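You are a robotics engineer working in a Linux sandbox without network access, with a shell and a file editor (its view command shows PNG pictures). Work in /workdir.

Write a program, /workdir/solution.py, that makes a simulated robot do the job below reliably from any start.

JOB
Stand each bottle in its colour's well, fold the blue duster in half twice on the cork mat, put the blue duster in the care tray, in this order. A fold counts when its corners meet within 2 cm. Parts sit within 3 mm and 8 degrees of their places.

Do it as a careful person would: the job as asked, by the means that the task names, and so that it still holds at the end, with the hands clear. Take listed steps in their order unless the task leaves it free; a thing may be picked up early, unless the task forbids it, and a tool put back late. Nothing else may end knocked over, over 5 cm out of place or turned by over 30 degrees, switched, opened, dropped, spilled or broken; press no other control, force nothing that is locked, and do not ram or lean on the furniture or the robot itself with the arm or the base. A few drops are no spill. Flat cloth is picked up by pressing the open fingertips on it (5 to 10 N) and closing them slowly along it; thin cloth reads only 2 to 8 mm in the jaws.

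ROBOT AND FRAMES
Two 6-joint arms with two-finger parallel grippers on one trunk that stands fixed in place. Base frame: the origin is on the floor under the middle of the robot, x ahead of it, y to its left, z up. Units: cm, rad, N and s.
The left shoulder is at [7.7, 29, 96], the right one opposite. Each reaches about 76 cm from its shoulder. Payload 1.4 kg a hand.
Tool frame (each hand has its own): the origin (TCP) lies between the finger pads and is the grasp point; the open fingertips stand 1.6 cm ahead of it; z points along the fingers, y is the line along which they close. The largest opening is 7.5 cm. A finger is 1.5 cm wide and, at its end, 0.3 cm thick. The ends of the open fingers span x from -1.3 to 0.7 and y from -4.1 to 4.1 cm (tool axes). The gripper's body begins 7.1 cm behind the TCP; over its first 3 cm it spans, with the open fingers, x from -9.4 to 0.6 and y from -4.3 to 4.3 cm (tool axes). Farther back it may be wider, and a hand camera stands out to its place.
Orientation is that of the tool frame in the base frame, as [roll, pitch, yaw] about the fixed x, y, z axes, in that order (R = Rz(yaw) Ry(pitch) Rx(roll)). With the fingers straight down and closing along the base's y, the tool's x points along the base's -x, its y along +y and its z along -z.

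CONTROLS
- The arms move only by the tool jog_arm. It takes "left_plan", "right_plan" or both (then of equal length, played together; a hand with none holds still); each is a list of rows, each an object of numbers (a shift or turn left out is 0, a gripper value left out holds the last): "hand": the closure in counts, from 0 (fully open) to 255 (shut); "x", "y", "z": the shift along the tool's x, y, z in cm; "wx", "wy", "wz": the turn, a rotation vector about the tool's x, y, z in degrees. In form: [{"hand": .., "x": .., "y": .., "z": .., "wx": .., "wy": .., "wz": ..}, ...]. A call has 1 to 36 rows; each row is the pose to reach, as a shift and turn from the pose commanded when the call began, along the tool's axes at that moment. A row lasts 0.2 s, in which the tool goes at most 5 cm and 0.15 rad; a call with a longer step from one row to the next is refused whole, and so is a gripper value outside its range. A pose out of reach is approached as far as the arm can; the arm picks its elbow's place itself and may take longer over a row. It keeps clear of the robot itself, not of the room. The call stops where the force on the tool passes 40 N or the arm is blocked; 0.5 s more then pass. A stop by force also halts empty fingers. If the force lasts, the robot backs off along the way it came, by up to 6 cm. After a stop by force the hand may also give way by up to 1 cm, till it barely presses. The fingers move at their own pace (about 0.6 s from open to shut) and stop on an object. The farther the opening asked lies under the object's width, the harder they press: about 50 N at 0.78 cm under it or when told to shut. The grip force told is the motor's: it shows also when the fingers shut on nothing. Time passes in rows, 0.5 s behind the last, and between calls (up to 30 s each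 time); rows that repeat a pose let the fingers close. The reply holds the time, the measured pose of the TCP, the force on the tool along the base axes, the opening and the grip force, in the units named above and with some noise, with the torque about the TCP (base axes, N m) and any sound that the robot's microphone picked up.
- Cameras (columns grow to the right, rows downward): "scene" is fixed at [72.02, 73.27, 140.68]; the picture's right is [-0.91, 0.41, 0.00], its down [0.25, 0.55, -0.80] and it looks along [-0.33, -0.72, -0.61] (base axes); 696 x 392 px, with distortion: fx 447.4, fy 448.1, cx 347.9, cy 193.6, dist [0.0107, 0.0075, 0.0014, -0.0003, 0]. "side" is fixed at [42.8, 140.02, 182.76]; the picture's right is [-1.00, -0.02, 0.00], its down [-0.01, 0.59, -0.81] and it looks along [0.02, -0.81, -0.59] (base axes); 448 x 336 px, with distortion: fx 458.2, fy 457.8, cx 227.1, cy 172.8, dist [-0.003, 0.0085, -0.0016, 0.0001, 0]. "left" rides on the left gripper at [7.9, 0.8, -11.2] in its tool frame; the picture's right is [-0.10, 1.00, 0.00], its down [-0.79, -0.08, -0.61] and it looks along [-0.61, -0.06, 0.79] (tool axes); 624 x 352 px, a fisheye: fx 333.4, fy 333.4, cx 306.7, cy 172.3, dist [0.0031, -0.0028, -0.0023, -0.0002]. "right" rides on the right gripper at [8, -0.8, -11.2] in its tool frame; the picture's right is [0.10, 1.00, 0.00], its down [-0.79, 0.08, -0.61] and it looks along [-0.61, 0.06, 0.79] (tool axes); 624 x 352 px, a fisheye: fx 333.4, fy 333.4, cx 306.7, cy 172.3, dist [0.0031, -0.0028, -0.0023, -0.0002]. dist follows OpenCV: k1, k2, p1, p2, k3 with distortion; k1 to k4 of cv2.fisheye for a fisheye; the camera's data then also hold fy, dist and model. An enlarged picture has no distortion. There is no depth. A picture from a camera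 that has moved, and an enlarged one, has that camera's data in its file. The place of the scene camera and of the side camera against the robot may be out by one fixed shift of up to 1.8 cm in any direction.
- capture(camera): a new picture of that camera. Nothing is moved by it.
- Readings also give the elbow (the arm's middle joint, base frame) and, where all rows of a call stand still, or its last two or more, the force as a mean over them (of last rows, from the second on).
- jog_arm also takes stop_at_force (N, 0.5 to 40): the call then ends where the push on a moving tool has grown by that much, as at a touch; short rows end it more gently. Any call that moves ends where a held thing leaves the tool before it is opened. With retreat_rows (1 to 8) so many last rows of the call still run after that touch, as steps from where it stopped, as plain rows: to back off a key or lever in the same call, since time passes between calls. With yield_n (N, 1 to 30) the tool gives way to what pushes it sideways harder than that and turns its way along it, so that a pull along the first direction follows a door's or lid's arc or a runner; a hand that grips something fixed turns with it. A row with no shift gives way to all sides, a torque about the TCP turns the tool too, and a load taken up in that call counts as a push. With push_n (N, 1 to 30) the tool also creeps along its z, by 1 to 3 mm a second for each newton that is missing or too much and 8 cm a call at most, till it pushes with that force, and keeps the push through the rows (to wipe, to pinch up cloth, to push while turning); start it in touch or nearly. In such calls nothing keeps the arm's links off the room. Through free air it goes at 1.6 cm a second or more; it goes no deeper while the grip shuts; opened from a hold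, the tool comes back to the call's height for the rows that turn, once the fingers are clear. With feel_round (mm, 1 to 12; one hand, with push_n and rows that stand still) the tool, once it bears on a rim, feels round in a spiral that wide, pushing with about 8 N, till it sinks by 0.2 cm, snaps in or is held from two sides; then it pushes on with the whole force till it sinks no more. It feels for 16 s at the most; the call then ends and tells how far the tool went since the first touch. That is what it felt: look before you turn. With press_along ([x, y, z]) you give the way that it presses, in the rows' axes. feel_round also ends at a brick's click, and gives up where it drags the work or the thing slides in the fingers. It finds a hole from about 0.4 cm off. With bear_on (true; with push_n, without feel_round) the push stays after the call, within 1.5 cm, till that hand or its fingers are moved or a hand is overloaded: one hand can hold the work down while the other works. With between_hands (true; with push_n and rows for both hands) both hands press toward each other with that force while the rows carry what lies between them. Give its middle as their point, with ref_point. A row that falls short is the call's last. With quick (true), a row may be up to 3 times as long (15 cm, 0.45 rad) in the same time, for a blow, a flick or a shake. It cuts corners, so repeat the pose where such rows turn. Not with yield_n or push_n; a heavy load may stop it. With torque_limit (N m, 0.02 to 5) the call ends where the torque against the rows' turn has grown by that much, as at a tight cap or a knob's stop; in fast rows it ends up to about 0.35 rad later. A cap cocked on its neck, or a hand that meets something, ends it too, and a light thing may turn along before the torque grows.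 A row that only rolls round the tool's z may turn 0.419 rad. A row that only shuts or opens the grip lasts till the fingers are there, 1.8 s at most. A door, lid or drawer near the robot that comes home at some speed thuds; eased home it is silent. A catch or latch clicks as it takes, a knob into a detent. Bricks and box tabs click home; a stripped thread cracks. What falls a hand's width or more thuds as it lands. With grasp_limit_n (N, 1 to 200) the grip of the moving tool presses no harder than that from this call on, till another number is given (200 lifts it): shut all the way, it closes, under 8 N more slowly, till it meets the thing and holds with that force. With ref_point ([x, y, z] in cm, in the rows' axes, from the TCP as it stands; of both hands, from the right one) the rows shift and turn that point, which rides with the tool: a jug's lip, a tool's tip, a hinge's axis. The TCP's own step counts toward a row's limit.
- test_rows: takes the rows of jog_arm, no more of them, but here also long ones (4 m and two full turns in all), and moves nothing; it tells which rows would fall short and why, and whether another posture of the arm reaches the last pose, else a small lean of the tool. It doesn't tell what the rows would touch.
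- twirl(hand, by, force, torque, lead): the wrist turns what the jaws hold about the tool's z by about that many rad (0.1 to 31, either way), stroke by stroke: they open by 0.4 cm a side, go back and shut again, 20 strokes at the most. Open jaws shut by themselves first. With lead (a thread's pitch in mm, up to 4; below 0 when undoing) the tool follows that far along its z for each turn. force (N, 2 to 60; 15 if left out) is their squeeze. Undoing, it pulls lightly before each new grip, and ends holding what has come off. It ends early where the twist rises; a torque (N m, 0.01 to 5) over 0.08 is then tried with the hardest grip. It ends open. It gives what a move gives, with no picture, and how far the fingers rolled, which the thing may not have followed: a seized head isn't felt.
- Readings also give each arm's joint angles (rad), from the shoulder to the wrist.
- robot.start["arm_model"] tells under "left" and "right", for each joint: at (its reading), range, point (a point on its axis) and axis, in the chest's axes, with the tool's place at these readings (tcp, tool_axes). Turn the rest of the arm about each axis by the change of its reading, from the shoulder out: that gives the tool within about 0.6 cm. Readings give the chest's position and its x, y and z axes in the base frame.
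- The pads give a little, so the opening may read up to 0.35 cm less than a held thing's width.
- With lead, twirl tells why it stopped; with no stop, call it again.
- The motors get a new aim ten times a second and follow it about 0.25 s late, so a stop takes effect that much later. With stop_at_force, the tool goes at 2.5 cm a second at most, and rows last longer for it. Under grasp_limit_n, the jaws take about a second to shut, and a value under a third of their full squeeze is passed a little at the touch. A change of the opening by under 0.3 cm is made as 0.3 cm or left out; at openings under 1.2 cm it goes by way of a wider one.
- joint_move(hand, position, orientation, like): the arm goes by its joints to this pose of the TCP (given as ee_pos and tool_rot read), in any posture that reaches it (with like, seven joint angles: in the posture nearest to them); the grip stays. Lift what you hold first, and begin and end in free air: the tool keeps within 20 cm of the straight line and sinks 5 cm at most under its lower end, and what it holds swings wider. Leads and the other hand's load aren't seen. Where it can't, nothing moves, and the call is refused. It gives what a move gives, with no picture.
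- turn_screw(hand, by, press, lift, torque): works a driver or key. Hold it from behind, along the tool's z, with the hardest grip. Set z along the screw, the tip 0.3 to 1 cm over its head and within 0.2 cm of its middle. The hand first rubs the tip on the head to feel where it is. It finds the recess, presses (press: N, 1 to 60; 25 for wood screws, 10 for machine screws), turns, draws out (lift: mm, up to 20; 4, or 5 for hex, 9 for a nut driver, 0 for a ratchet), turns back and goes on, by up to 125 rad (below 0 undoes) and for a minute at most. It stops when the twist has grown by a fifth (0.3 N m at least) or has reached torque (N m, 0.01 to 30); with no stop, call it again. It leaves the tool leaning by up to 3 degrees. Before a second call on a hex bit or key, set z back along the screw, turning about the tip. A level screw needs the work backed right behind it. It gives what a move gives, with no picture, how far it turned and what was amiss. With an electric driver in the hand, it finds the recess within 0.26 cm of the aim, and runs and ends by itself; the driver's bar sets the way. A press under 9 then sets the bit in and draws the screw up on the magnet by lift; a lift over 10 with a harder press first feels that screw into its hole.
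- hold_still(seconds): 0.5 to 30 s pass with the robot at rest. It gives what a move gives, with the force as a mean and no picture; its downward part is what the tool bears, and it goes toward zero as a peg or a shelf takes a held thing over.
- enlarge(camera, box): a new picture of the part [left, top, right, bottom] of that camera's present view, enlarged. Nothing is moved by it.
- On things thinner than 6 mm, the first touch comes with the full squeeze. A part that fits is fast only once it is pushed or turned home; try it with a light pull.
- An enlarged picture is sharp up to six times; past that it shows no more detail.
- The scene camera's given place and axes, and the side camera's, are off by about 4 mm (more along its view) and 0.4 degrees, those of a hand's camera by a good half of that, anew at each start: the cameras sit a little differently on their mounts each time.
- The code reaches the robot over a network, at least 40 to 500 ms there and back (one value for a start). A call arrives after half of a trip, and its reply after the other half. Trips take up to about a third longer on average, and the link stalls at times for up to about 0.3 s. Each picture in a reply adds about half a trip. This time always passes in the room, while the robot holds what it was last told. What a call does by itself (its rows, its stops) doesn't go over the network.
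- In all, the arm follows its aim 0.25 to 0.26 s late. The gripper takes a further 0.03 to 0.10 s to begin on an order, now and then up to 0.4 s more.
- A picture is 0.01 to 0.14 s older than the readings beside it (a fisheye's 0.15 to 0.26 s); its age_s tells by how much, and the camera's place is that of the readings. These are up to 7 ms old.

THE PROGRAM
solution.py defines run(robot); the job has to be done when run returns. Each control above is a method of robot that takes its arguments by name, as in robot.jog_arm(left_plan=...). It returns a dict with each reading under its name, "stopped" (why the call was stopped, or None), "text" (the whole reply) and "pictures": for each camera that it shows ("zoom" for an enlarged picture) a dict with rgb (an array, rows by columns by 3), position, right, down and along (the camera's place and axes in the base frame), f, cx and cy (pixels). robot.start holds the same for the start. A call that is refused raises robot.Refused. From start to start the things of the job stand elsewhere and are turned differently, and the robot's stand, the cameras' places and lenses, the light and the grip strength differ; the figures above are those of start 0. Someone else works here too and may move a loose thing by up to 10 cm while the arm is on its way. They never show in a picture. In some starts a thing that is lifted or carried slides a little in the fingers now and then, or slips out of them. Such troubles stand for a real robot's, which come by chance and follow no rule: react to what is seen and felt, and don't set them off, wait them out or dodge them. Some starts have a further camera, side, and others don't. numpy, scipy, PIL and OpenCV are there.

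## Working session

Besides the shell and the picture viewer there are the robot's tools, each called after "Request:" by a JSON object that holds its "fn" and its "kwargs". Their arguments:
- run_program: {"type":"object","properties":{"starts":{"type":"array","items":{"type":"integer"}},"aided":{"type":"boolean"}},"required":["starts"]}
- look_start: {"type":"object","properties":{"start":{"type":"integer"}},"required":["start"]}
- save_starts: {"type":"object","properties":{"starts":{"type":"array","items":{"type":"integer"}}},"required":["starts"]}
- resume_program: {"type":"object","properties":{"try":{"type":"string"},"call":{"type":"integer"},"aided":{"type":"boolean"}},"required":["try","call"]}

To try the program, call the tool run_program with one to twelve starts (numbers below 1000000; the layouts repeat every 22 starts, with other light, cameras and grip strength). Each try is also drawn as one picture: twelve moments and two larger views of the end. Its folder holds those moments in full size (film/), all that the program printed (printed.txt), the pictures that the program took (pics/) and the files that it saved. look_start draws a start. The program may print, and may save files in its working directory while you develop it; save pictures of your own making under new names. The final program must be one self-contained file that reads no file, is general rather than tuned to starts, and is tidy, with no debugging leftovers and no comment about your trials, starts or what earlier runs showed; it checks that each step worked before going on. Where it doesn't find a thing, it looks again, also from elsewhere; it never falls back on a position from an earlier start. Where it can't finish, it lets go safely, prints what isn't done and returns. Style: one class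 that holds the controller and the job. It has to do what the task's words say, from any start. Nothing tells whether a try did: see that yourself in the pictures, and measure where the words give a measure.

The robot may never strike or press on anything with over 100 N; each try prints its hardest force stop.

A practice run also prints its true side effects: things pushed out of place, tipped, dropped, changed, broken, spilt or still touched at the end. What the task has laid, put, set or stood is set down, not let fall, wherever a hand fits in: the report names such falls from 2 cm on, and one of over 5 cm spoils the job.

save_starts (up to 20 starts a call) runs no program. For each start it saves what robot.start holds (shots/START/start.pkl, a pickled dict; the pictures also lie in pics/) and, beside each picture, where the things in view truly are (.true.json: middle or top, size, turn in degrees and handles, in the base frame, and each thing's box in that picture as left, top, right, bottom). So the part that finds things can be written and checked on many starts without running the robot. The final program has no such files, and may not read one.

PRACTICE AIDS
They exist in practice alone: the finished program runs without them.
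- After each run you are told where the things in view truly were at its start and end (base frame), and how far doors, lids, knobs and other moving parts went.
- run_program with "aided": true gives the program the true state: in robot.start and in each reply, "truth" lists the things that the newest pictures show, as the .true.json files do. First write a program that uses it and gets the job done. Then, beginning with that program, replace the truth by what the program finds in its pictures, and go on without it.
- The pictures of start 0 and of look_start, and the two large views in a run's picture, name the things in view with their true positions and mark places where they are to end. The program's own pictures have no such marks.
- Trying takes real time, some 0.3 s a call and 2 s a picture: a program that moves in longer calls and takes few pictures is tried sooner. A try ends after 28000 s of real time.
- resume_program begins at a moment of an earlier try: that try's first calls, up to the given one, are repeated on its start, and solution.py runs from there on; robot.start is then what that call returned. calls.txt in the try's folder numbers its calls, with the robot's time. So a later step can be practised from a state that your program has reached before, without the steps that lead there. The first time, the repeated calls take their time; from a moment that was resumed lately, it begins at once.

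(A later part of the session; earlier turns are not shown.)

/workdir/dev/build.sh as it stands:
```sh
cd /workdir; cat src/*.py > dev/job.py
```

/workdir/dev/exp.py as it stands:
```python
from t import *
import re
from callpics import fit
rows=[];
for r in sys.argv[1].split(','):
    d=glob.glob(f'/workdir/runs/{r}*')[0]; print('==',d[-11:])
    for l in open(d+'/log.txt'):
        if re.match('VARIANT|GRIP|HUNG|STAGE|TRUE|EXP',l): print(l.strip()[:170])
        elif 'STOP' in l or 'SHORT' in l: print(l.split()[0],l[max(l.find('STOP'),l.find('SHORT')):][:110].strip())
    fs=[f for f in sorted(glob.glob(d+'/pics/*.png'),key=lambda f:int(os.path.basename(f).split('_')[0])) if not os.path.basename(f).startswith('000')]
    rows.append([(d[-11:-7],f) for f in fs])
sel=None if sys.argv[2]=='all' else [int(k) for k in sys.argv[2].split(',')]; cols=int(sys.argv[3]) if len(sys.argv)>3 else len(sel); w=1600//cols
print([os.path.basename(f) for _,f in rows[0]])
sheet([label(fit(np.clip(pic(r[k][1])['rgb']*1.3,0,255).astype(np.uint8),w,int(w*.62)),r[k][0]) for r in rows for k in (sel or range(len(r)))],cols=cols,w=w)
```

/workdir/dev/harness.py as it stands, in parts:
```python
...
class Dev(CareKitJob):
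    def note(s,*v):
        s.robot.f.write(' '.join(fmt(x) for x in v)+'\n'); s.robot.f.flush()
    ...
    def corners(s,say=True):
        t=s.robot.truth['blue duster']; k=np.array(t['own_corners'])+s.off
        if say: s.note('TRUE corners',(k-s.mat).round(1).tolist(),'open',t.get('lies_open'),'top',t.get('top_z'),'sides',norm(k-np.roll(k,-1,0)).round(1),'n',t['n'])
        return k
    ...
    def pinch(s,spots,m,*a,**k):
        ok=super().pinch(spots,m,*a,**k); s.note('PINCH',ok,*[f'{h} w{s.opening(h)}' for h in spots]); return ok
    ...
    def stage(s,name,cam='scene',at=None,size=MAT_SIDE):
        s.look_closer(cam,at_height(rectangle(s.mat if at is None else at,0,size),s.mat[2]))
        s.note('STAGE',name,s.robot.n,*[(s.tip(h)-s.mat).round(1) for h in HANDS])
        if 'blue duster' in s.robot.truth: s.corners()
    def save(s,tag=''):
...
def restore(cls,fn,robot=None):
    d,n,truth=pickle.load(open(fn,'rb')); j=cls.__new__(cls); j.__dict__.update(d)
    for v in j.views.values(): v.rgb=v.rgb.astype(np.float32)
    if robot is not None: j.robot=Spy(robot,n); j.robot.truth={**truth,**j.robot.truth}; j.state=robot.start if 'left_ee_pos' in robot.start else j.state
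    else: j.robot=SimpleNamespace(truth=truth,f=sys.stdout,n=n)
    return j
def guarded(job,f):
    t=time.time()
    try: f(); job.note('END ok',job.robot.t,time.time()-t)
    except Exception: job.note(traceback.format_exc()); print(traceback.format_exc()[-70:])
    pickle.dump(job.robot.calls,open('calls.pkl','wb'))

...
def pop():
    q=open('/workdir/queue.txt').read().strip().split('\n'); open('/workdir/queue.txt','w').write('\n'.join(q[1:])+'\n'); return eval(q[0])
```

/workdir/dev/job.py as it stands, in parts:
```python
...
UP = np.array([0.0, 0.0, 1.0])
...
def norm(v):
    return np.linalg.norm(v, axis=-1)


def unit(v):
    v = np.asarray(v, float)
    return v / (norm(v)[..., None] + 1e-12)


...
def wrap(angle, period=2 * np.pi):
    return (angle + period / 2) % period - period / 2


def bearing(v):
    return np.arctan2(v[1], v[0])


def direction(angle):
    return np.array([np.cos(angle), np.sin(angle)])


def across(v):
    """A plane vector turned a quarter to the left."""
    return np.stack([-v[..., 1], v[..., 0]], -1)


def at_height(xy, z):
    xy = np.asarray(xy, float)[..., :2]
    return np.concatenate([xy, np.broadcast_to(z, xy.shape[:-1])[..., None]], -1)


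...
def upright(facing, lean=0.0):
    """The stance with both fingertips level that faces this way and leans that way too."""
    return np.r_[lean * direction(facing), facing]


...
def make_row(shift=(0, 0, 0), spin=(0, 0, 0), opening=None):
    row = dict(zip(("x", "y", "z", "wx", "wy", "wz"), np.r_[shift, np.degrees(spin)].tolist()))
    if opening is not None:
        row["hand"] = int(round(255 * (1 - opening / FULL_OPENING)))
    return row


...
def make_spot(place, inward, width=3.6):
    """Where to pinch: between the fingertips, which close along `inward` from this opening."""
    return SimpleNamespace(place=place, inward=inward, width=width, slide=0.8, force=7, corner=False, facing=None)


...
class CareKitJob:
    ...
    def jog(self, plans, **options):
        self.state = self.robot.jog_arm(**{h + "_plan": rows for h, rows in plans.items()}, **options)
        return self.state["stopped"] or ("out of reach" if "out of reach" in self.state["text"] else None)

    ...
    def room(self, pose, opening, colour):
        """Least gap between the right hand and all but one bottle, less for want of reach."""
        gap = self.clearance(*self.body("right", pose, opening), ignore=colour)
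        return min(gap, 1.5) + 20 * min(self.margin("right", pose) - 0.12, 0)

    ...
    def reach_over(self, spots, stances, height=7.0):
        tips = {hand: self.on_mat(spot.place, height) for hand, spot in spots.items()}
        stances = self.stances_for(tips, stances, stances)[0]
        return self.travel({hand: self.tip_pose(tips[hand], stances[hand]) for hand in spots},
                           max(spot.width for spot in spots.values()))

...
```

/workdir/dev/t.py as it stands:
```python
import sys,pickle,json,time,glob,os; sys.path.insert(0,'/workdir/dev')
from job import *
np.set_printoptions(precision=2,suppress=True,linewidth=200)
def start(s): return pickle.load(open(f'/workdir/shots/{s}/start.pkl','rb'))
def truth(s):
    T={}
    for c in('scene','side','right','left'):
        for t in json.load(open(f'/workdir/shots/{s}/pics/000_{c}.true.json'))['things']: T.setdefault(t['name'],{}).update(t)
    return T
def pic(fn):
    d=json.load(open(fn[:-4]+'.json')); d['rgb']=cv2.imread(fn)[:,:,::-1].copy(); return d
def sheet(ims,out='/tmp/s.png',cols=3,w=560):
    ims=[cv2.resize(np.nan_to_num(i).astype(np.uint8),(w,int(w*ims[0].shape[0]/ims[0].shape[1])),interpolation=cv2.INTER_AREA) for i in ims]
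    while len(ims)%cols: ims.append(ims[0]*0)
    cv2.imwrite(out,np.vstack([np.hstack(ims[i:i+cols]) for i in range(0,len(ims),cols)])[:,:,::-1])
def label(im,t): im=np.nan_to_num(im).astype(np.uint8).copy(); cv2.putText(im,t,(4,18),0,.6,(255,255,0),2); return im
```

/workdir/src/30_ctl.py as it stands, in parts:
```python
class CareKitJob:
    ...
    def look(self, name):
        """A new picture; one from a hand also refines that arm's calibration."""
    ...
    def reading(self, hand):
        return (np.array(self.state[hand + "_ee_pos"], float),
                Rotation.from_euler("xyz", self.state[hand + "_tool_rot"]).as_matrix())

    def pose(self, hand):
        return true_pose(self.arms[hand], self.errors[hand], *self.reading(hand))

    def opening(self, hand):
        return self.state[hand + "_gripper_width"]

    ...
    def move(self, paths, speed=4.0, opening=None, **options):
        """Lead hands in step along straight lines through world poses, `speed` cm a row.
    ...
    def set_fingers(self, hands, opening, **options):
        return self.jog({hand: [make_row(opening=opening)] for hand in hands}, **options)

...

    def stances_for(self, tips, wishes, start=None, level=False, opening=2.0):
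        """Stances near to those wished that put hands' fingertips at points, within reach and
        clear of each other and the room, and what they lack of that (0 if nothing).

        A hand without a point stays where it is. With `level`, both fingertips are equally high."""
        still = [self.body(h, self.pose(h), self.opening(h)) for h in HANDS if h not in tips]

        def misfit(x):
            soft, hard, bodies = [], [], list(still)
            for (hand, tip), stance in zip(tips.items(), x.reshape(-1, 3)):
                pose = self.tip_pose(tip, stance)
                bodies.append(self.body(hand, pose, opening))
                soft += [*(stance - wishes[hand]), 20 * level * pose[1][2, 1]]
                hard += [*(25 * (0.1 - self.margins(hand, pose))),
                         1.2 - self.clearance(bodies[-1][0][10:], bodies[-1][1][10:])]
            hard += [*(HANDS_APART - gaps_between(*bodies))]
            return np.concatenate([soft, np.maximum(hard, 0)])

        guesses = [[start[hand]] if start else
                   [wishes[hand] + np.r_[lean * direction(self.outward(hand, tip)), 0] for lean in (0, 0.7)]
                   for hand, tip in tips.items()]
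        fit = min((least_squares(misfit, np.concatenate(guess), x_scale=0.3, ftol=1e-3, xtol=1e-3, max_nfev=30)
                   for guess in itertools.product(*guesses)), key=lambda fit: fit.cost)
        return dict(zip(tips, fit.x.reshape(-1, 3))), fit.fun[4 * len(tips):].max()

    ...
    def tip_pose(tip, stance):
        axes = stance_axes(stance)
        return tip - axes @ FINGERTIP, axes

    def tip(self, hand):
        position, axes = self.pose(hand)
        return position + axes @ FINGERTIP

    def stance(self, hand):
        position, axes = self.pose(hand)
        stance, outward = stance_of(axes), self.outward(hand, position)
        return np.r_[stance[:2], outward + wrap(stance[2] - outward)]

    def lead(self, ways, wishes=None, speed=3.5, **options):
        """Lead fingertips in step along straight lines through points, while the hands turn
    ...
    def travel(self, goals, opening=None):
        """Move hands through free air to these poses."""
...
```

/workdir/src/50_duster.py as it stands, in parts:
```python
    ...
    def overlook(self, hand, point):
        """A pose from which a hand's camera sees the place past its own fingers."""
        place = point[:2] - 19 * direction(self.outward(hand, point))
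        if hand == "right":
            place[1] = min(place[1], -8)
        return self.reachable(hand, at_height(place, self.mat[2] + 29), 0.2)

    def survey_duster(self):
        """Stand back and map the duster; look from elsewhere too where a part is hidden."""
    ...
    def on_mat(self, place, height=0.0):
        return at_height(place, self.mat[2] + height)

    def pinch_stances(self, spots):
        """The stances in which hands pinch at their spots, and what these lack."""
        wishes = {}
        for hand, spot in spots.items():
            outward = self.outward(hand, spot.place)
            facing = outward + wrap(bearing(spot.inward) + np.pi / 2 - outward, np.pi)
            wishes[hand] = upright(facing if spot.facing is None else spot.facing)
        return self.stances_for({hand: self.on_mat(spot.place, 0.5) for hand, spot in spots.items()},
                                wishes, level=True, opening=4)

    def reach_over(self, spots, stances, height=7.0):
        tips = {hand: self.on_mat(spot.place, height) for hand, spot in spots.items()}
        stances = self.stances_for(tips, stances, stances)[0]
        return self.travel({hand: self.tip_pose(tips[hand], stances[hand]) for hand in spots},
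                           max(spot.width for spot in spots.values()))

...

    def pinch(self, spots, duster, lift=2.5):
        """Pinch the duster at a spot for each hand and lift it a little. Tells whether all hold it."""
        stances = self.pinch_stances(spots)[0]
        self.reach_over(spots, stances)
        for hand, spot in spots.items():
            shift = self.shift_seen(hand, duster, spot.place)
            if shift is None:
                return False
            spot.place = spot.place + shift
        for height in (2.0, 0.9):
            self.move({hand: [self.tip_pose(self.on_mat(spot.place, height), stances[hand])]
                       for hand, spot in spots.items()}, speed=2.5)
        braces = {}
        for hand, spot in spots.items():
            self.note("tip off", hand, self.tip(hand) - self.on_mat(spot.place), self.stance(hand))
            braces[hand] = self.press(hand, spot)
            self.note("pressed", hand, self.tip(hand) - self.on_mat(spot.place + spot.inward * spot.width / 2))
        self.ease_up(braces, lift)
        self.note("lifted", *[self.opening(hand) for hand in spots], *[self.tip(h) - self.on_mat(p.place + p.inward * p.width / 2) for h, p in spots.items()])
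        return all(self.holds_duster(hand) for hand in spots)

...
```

```bash
cd /workdir; python - <<'EOF'
p='/workdir/src/30_ctl.py'; s=open(p).read()
s=s.replace("start=None, level=False, opening=2.0","start=None, level=(), opening=2.0").replace("20 * level * pose","20 * (hand in level) * pose").replace("With `level`, both fingertips are equally high.","A `level` one has both fingertips equally high.")
open(p,'w').write(s)
p='/workdir/src/50_duster.py'; s=open(p).read()
a=s.index('    def pinch_stances'); b=s.index('    def reach_over')
s=s[:a]+'''    def pinch_stances(self, spots, holding=()):
        """The stances in which hands pinch at their spots, and what these lack. A hand that is
        `holding` the duster keeps its fingertips in place and leans to make room."""
        tips = {hand: self.tip(hand) for hand in holding}
        wishes = {hand: self.stance(hand) for hand in holding}
        for hand, spot in spots.items():
            outward = self.outward(hand, spot.place)
            facing = outward + wrap(bearing(spot.inward) + np.pi / 2 - outward, np.pi)
            tips[hand] = self.on_mat(spot.place, 0.5)
            wishes[hand] = upright(facing if spot.facing is None else spot.facing)
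        return self.stances_for(tips, wishes, level=spots, opening=4)

'''+s[b:]
s=s.replace('''    def pinch(self, spots, duster, lift=2.5):
        """Pinch the duster at a spot for each hand and lift it a little. Tells whether all hold it."""
        stances = self.pinch_stances(spots)[0]
''','''    def pinch(self, spots, duster, lift=2.5, holding=()):
        """Pinch the duster at a spot for each hand and lift it a little. Tells whether all hold it."""
        stances = self.pinch_stances(spots, holding)[0]
        for hand in holding:
            self.move({hand: [self.tip_pose(self.tip(hand), stances[hand])]})
''')
open(p,'w').write(s)
EOF
sh dev/build.sh
cat > solution.py <<'EOF'
import sys; sys.path.insert(0,'/workdir/dev')
from harness import *
def run(robot):
    v=pop(); j=restore(Dev,'/workdir/runs/'+v['ck'],robot); j.robot.n=v['n']; j.note('VARIANT',v)
    j.shift_seen=lambda *a:np.zeros(2); j.holds_duster=lambda h:True
    k=j.corners(False); order=np.argsort(k[:,1]); R,L=k[order[:2],:2].mean(0),k[order[2:],:2].mean(0); far=order[2:]
    n=unit(L-R); e=-across(n); a=v['a']; be=bearing(e); W=12.8; z0=j.mat[2]
    def f():
        u=unit(e+n); u2=direction(be+np.radians(v['lh']+90))
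        sr=make_spot(R+a*e+a*n-u*2.5,u,5); sl=make_spot(R+W*e+3*n-u2*2.3,u2,4.6); sr.slide=sl.slide=1
        j.pinch({'right':sr},None,lift=1.5); j.pinch({'left':sl},None,lift=2.5,holding=['right']); j.stage('lifted','side',R+7*e,24); j.look('right')
        x0,y0=j.mat[0]-19,j.mat[1]-19; span=v['span']; hd={'left':upright(np.radians(v['lh'])),'right':upright(-np.pi/4)}
        def go(pts,speed):
            ps=[np.array([x0+a,y0+s,z0+z]) for s,z in pts]; j.lead({'right':ps,'left':[p+[span,0,0] for p in ps]},hd,speed=speed)
        go([(4,12),(0,24),(-10,31)],3.5); j.stage('hung',at=R+7*e)
        go([(2,26),(14,17),(22,8),(27,4)],3); j.stage('drawn','side',R+7*e+10*n,36); j.look('right')
        go([(21,9),(14,10.5),(9,8),(5,4.5)],2.5); j.stage('hover','side',R+7*e,24); C=j.corners(False)[far,:2].mean(0)
        p=j.on_mat(C+v['b'],2.2); j.lead({'left':[p+[span,0,0]],'right':[p]},hd,speed=1.5)
        j.set_fingers(['left'],6); j.lead({'left':[j.tip('left')+[2,0,6],j.tip('left')+[3,8,12]]}); j.travel({'left':j.overlook('left',j.mat)})
        for z in (2,1.6): j.lead({'right':[j.on_mat(C+v['b'],z)]},hd,speed=1.5)
        j.stage('placed','side',C,14)
        j.set_fingers(['right'],7); j.stage('opened','side',C,14); j.lead({'right':[j.tip('right')+7*UP]})
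        j.survey_duster(); k=j.corners(False); j.note('EXP',norm(k[:,None]-k).max()); j.save()
    guarded(j,f)
EOF
cat > queue.txt <<'EOF'
dict(ck='018_start4/ck153.pkl',n=175,a=2.3,b=1.8,lh=-15,span=10.8)
EOF
```

```text
(no output)
```

Request:
{"fn": "resume_program", "kwargs": {"try": "020_start4", "call": 175, "aided": true}}

```text
start 4: the program ran to its end; ended at 383 s after 36 calls; force stops 0; side effects: none; picture: runs/037_start4/film.png
truly, at the start (base frame, cm): polish bottle middle [37.4, -1.9, 79.4], turned 148.0 degrees; fret oil bottle middle [57.1, -3.9, 79.4], turned -33.0 degrees; cleaner bottle middle [44.4, -4.2, 79.4], turned -89.0 degrees; blue duster middle [61.3, 23.6, 76.3], its own corners [[66.2, 26.1, 74.7], [57.7, 30.4, 74.4], [67.0, 19.7, 77.0], [62.8, 12.9, 74.4]], 22% lying open; cork mat top [58.0, 22.5, 74.3], turned -90.0 degrees; care tray top [49.0, -20.0, 74.6], turned -90.0 degrees; care tray middle [52.0, -20.0, 75.5], turned -90.0 degrees; red plug middle [47.0, 54.2, 74.6], turned 90.0 degrees; yellow plug middle [42.2, 55.2, 74.6], turned 90.0 degrees
truly, at the end (base frame, cm): polish bottle middle [63.6, -12.6, 80.0], turned 122.0 degrees; fret oil bottle middle [63.6, -20.0, 80.0], turned -14.0 degrees; cleaner bottle middle [63.6, -27.4, 80.0], turned -120.0 degrees; blue duster middle [47.0, 13.5, 75.1], its own corners [[43.3, 6.4, 75.7], [42.9, 8.9, 75.8], [39.0, 8.3, 74.5], [43.7, 5.1, 74.7]], 26% lying open; cork mat top [58.0, 22.5, 74.3], turned -90.0 degrees; care tray top [49.0, -20.0, 74.6], turned -90.0 degrees; care tray middle [52.0, -20.0, 75.5], turned -90.0 degrees; red plug middle [47.0, 54.2, 74.6], turned 90.0 degrees; yellow plug middle [42.2, 55.2, 74.6],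 turned 90.0 degrees
```

```bash
cd /workdir/dev; python exp.py 037 all 4; grep -h "tip off\|pressed\|lifted\|CHECK\|Error" ../runs/037*/log.txt
```

```text
== /037_start4
VARIANT {ck: 018_start4/ck153.pkl, n: 175, a: 2.30, b: 1.80, lh: -15, span: 10.80}
#183 SHORT left (row 7: the arm would meet the other arm; short by 0.8 cm and 0.0 rad)
STAGE lifted 189 [ -4.1 -17.8   1.5] [-13.8 -19.1   0.9]
TRUE corners ((-13.90, -20.10, 1.50), (-14.40, -19.10, 1.40), (-16.90, 5.80, 0.90), (-17.50, 6.10, 0.10)) open 0.45 top 77.10 sides [ 1.1 25.   1.  26.5] n 189
STAGE hung 192 [ -6.1 -28.6  31. ] [-16.4 -29.   30.9]
TRUE corners ((-16.20, -29.80, 31.80), (-16.80, -29.00, 31.30), (-19.60, -28.00, 5.90), (-15.50, -31.70, 4.00)) open 0.09 top 107.00 sides [ 1.1 25.6  5.8 27.9] n 192
STAGE drawn 194 [-5.8  7.2  4.1] [-16.9   7.7   4.6]
TRUE corners ((-16.70, 6.40, 5.10), (-17.20, 7.40, 5.00), (-19.10, -14.10, 0.20), (-14.40, -17.20, 0.10)) open 0.41 top 80.50 sides [ 1.1 22.1  5.6 24.2] n 194
STAGE hover 197 [ -5.8 -13.8   4.4] [-16.4 -13.5   4.4]
TRUE corners ((-16.20, -14.30, 5.10), (-16.80, -13.50, 4.80), (-19.10, -14.10, 0.10), (-14.60, -17.30, 0.30)) open 0.24 top 80.50 sides [1.  5.3 5.5 5.9] n 197
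STAGE placed 204 [-18.8   3.   27.2] [-14.9 -13.9   1.7]
TRUE corners ((-14.70, -14.70, 2.60), (-15.30, -13.90, 2.20), (-19.00, -14.20, 0.20), (-14.30, -17.40, 0.50)) open 0.26 top 77.90 sides [1.1 4.2 5.7 3.4] n 204
STAGE opened 206 [-18.8   3.   27.2] [-15.2 -14.1   1.3]
TRUE corners ((-13.00, -14.90, 2.40), (-14.10, -12.70, 1.70), (-19.00, -14.20, 0.20), (-14.40, -17.40, 0.40)) open 0.26 top 77.40 sides [2.6 5.3 5.6 3.5] n 206
TRUE corners ((-14.70, -16.10, 1.40), (-15.10, -13.60, 1.50), (-19.00, -14.20, 0.20), (-14.30, -17.40, 0.40)) open 0.26 top 77.60 sides [2.5 4.2 5.7 1.7] n 211
EXP 5.69
['228_zoom.png', '229_right.png', '231_zoom.png', '234_zoom.png', '235_right.png', '237_zoom.png', '245_zoom.png', '247_zoom.png', '250_zoom.png', '251_zoom.png', '252_left.png']
tip off right [ 0.01 -0.01  1.04] [ 0.   -0.   -0.66]
pressed right [0.28 0.21 0.13]
lifted 0.29 [-0.13 -0.2   0.98]
tip off left [-0.08 -0.11  0.94] [ 0.26 -0.05 -0.19]
pressed left [-0.17 -2.19  0.11]
lifted 0.19 [-0.77 -0.68  1.52]
STAGE lifted 189 [ -4.1 -17.8   1.5] [-13.8 -19.1   0.9]
CHECKPOINT 211 
```

View /tmp/s.png

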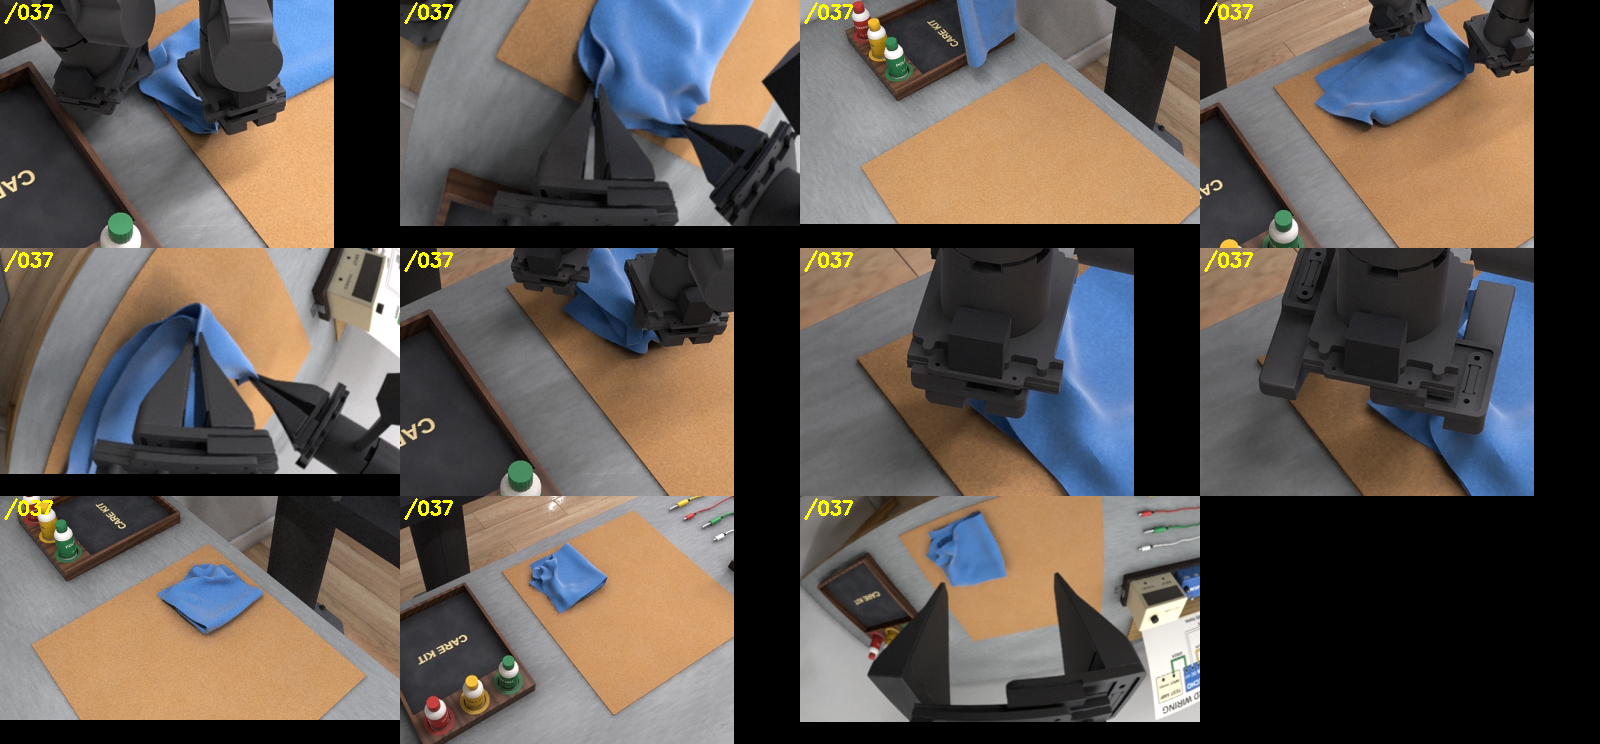

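```bash
cd /workdir; cat >> dev/harness.py <<'EOF'

def close(j,h,tag,size=5):
    p=j.tip(h); ax=j.pose(h)[1]; j.views[h].tool=j.reading(h)
    pic=j.robot.enlarge(camera=h,box=[200,90,420,214]) if h=='left' else j.robot.enlarge(camera=h,box=[196,90,416,214])
    k=j.corners(False); d=k-p; near=np.argsort(norm(d)); near=[i for i in near if norm(d[i])<7]
    u=unit(ax[:2,1]); j.note('STAGE',tag,'w',j.opening(h),'tip',(p-j.mat).round(1),*[f'c{i} y{d[i,:2]@u:.1f} x{d[i,:2]@across(u):.1f} z{k[i,2]-j.mat[2]:.1f}' for i in sorted(near)])
EOF
cat > solution.py <<'EOF'
import sys; sys.path.insert(0,'/workdir/dev')
from harness import *
def run(robot):
    v=pop(); j=restore(Dev,'/workdir/runs/'+v['ck'],robot); j.robot.n=v['n']; j.note('VARIANT',v); h='right'
    k=j.corners(False); order=np.argsort(k[:,1]); R,L=k[order[:2],:2].mean(0),k[order[2:],:2].mean(0); far=order[2:]
    n=unit(L-R); e=-across(n); a=v['a']; be=bearing(e)
    def f():
        u=unit(e+n); w=v['w']; sp=make_spot(R+a*e+a*n-u*w/2,u,w); st=j.pinch_stances({h:sp})[0]; j.reach_over({h:sp},st)
        for z in (2,.9): j.move({h:[j.tip_pose(j.on_mat(sp.place,z),st[h])]},speed=2.5)
        ax=j.pose(h)[1]; down=-UP@ax; U=at_height(u,0)@ax; gap=j.tip(h)[2]-j.mat[2]+.8
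        j.jog({h:[make_row(down*gap*p,opening=w) for p in (.4,.7,1,1,1)]},push_n=7,press_along=down.tolist(),bear_on=True); time.sleep(.4); close(j,h,'down')
        last=w
        for o in (3.6,2.4,1.2,0):
            j.jog({h:[make_row(U*(last-x)/2,opening=x) for x in np.linspace(last,o,4)[1:]]},push_n=7,press_along=down.tolist(),bear_on=True,grasp_limit_n=200); last=o; time.sleep(.4); close(j,h,'closing')
        j.set_fingers([h],0); j.lead({h:[j.tip(h)+5*UP]}); time.sleep(.4); close(j,h,'up')
        j.lead({h:[j.on_mat(j.tip(h),1.3)]}); time.sleep(.4); close(j,h,'low')
        for o in (1.5,3.5,6.5): j.set_fingers([h],o); time.sleep(.4); close(j,h,'opening')
        j.lead({h:[j.tip(h)+4*UP]}); time.sleep(.4); close(j,h,'gone'); j.corners()
    guarded(j,f)
EOF
cat > queue.txt <<'EOF'
dict(ck='018_start4/ck153.pkl',n=175,a=2.3,w=5)
EOF
```

```text
(no output)
```

Request:
{"fn": "resume_program", "kwargs": {"try": "020_start4", "call": 175, "aided": true}}

```text
start 4: the program ran to its end; ended at 352 s after 26 calls; force stops 0; side effects: none; picture: runs/038_start4/film.png
truly, at the start (base frame, cm): polish bottle middle [37.4, -1.9, 79.4], turned 148.0 degrees; fret oil bottle middle [57.1, -3.9, 79.4], turned -33.0 degrees; cleaner bottle middle [44.4, -4.2, 79.4], turned -89.0 degrees; blue duster middle [61.3, 23.6, 76.3], its own corners [[66.2, 26.1, 74.7], [57.7, 30.4, 74.4], [67.0, 19.7, 77.0], [62.8, 12.9, 74.4]], 22% lying open; cork mat top [58.0, 22.5, 74.3], turned -90.0 degrees; care tray top [49.0, -20.0, 74.6], turned -90.0 degrees; care tray middle [52.0, -20.0, 75.5], turned -90.0 degrees; red plug middle [47.0, 54.2, 74.6], turned 90.0 degrees; yellow plug middle [42.2, 55.2, 74.6], turned 90.0 degrees
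truly, at the end (base frame, cm): polish bottle middle [63.6, -12.6, 80.0], turned 122.0 degrees; fret oil bottle middle [63.6, -20.0, 80.0], turned -14.0 degrees; cleaner bottle middle [63.6, -27.4, 80.0], turned -120.0 degrees; blue duster middle [47.1, 15.4, 74.6], its own corners [[42.6, 0.2, 74.7], [42.5, 1.9, 74.7], [38.9, 28.8, 75.5], [38.3, 29.1, 74.4]], 51% lying open; cork mat top [58.0, 22.5, 74.3], turned -90.0 degrees; care tray top [49.0, -20.0, 74.6], turned -90.0 degrees; care tray middle [52.0, -20.0, 75.5], turned -90.0 degrees; red plug middle [47.0, 54.2, 74.6], turned 90.0 degrees; yellow plug middle [42.2, 55.2, 74.6], turned 90.0 degrees
```

```bash
cd /workdir/dev; python exp.py 038 all 4; grep -h "Error" ../runs/038*/log.txt
```

```text
== /038_start4
VARIANT {ck: 018_start4/ck153.pkl, n: 175, a: 2.30, w: 5}
STAGE down w 4.99 tip [-15.1 -21.1   0.2] c0 y-1.2 x-0.3 z0.5 c1 y-0.2 x0.6 z0.5
STAGE closing w 3.53 tip [-14.6 -20.4   0.1] c0 y-1.9 x-0.3 z0.6 c1 y-0.9 x0.6 z0.5
STAGE closing w 2.35 tip [-14.2 -19.9   0.2] c0 y-1.3 x-0.2 z0.8 c1 y-1.1 x0.6 z0.6
STAGE closing w 1.13 tip [-13.8 -19.5   0.1] c0 y-0.5 x-0.9 z1.3 c1 y-0.4 x0.3 z0.8
STAGE closing w 0.31 tip [-13.6 -19.2   0.1] c0 y-0.3 x-1.0 z1.3 c1 y-0.3 x0.3 z0.8
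STAGE up w 0.31 tip [-13.9 -19.4   1.8] c0 y-0.2 x-0.8 z2.8 c1 y-0.1 x0.4 z2.2
STAGE low w 0.31 tip [-13.7 -19.1   1.9] c0 y-0.4 x-0.8 z2.8 c1 y-0.3 x0.4 z2.2
STAGE opening w 1.51 tip [-13.8 -19.2   1.7] c0 y-0.5 x-0.8 z2.6 c1 y-0.5 x0.4 z1.8
STAGE opening w 3.50 tip [-13.7 -19.1   2.1] c0 y-1.6 x-0.4 z2.8 c1 y-1.6 x0.6 z1.7
STAGE opening w 6.50 tip [-13.7 -19.1   2.1] c0 y-3.6 x-0.6 z0.4 c1 y-2.3 x0.5 z0.4
STAGE gone w 6.50 tip [-13.9 -19.1   5.8] c0 y-3.5 x-0.7 z0.4 c1 y-2.2 x0.4 z0.4
TRUE corners ((-15.40, -22.30, 0.40), (-15.50, -20.60, 0.40), (-19.10, 6.30, 1.20), (-19.70, 6.60, 0.10)) open 0.51 top 76.00 sides [ 1.7 27.2  1.3 29.2] n 201
['218_zoom.png', '220_zoom.png', '222_zoom.png', '225_zoom.png', '227_zoom.png', '230_zoom.png', '232_zoom.png', '234_zoom.png', '236_zoom.png', '238_zoom.png', '240_zoom.png']
```

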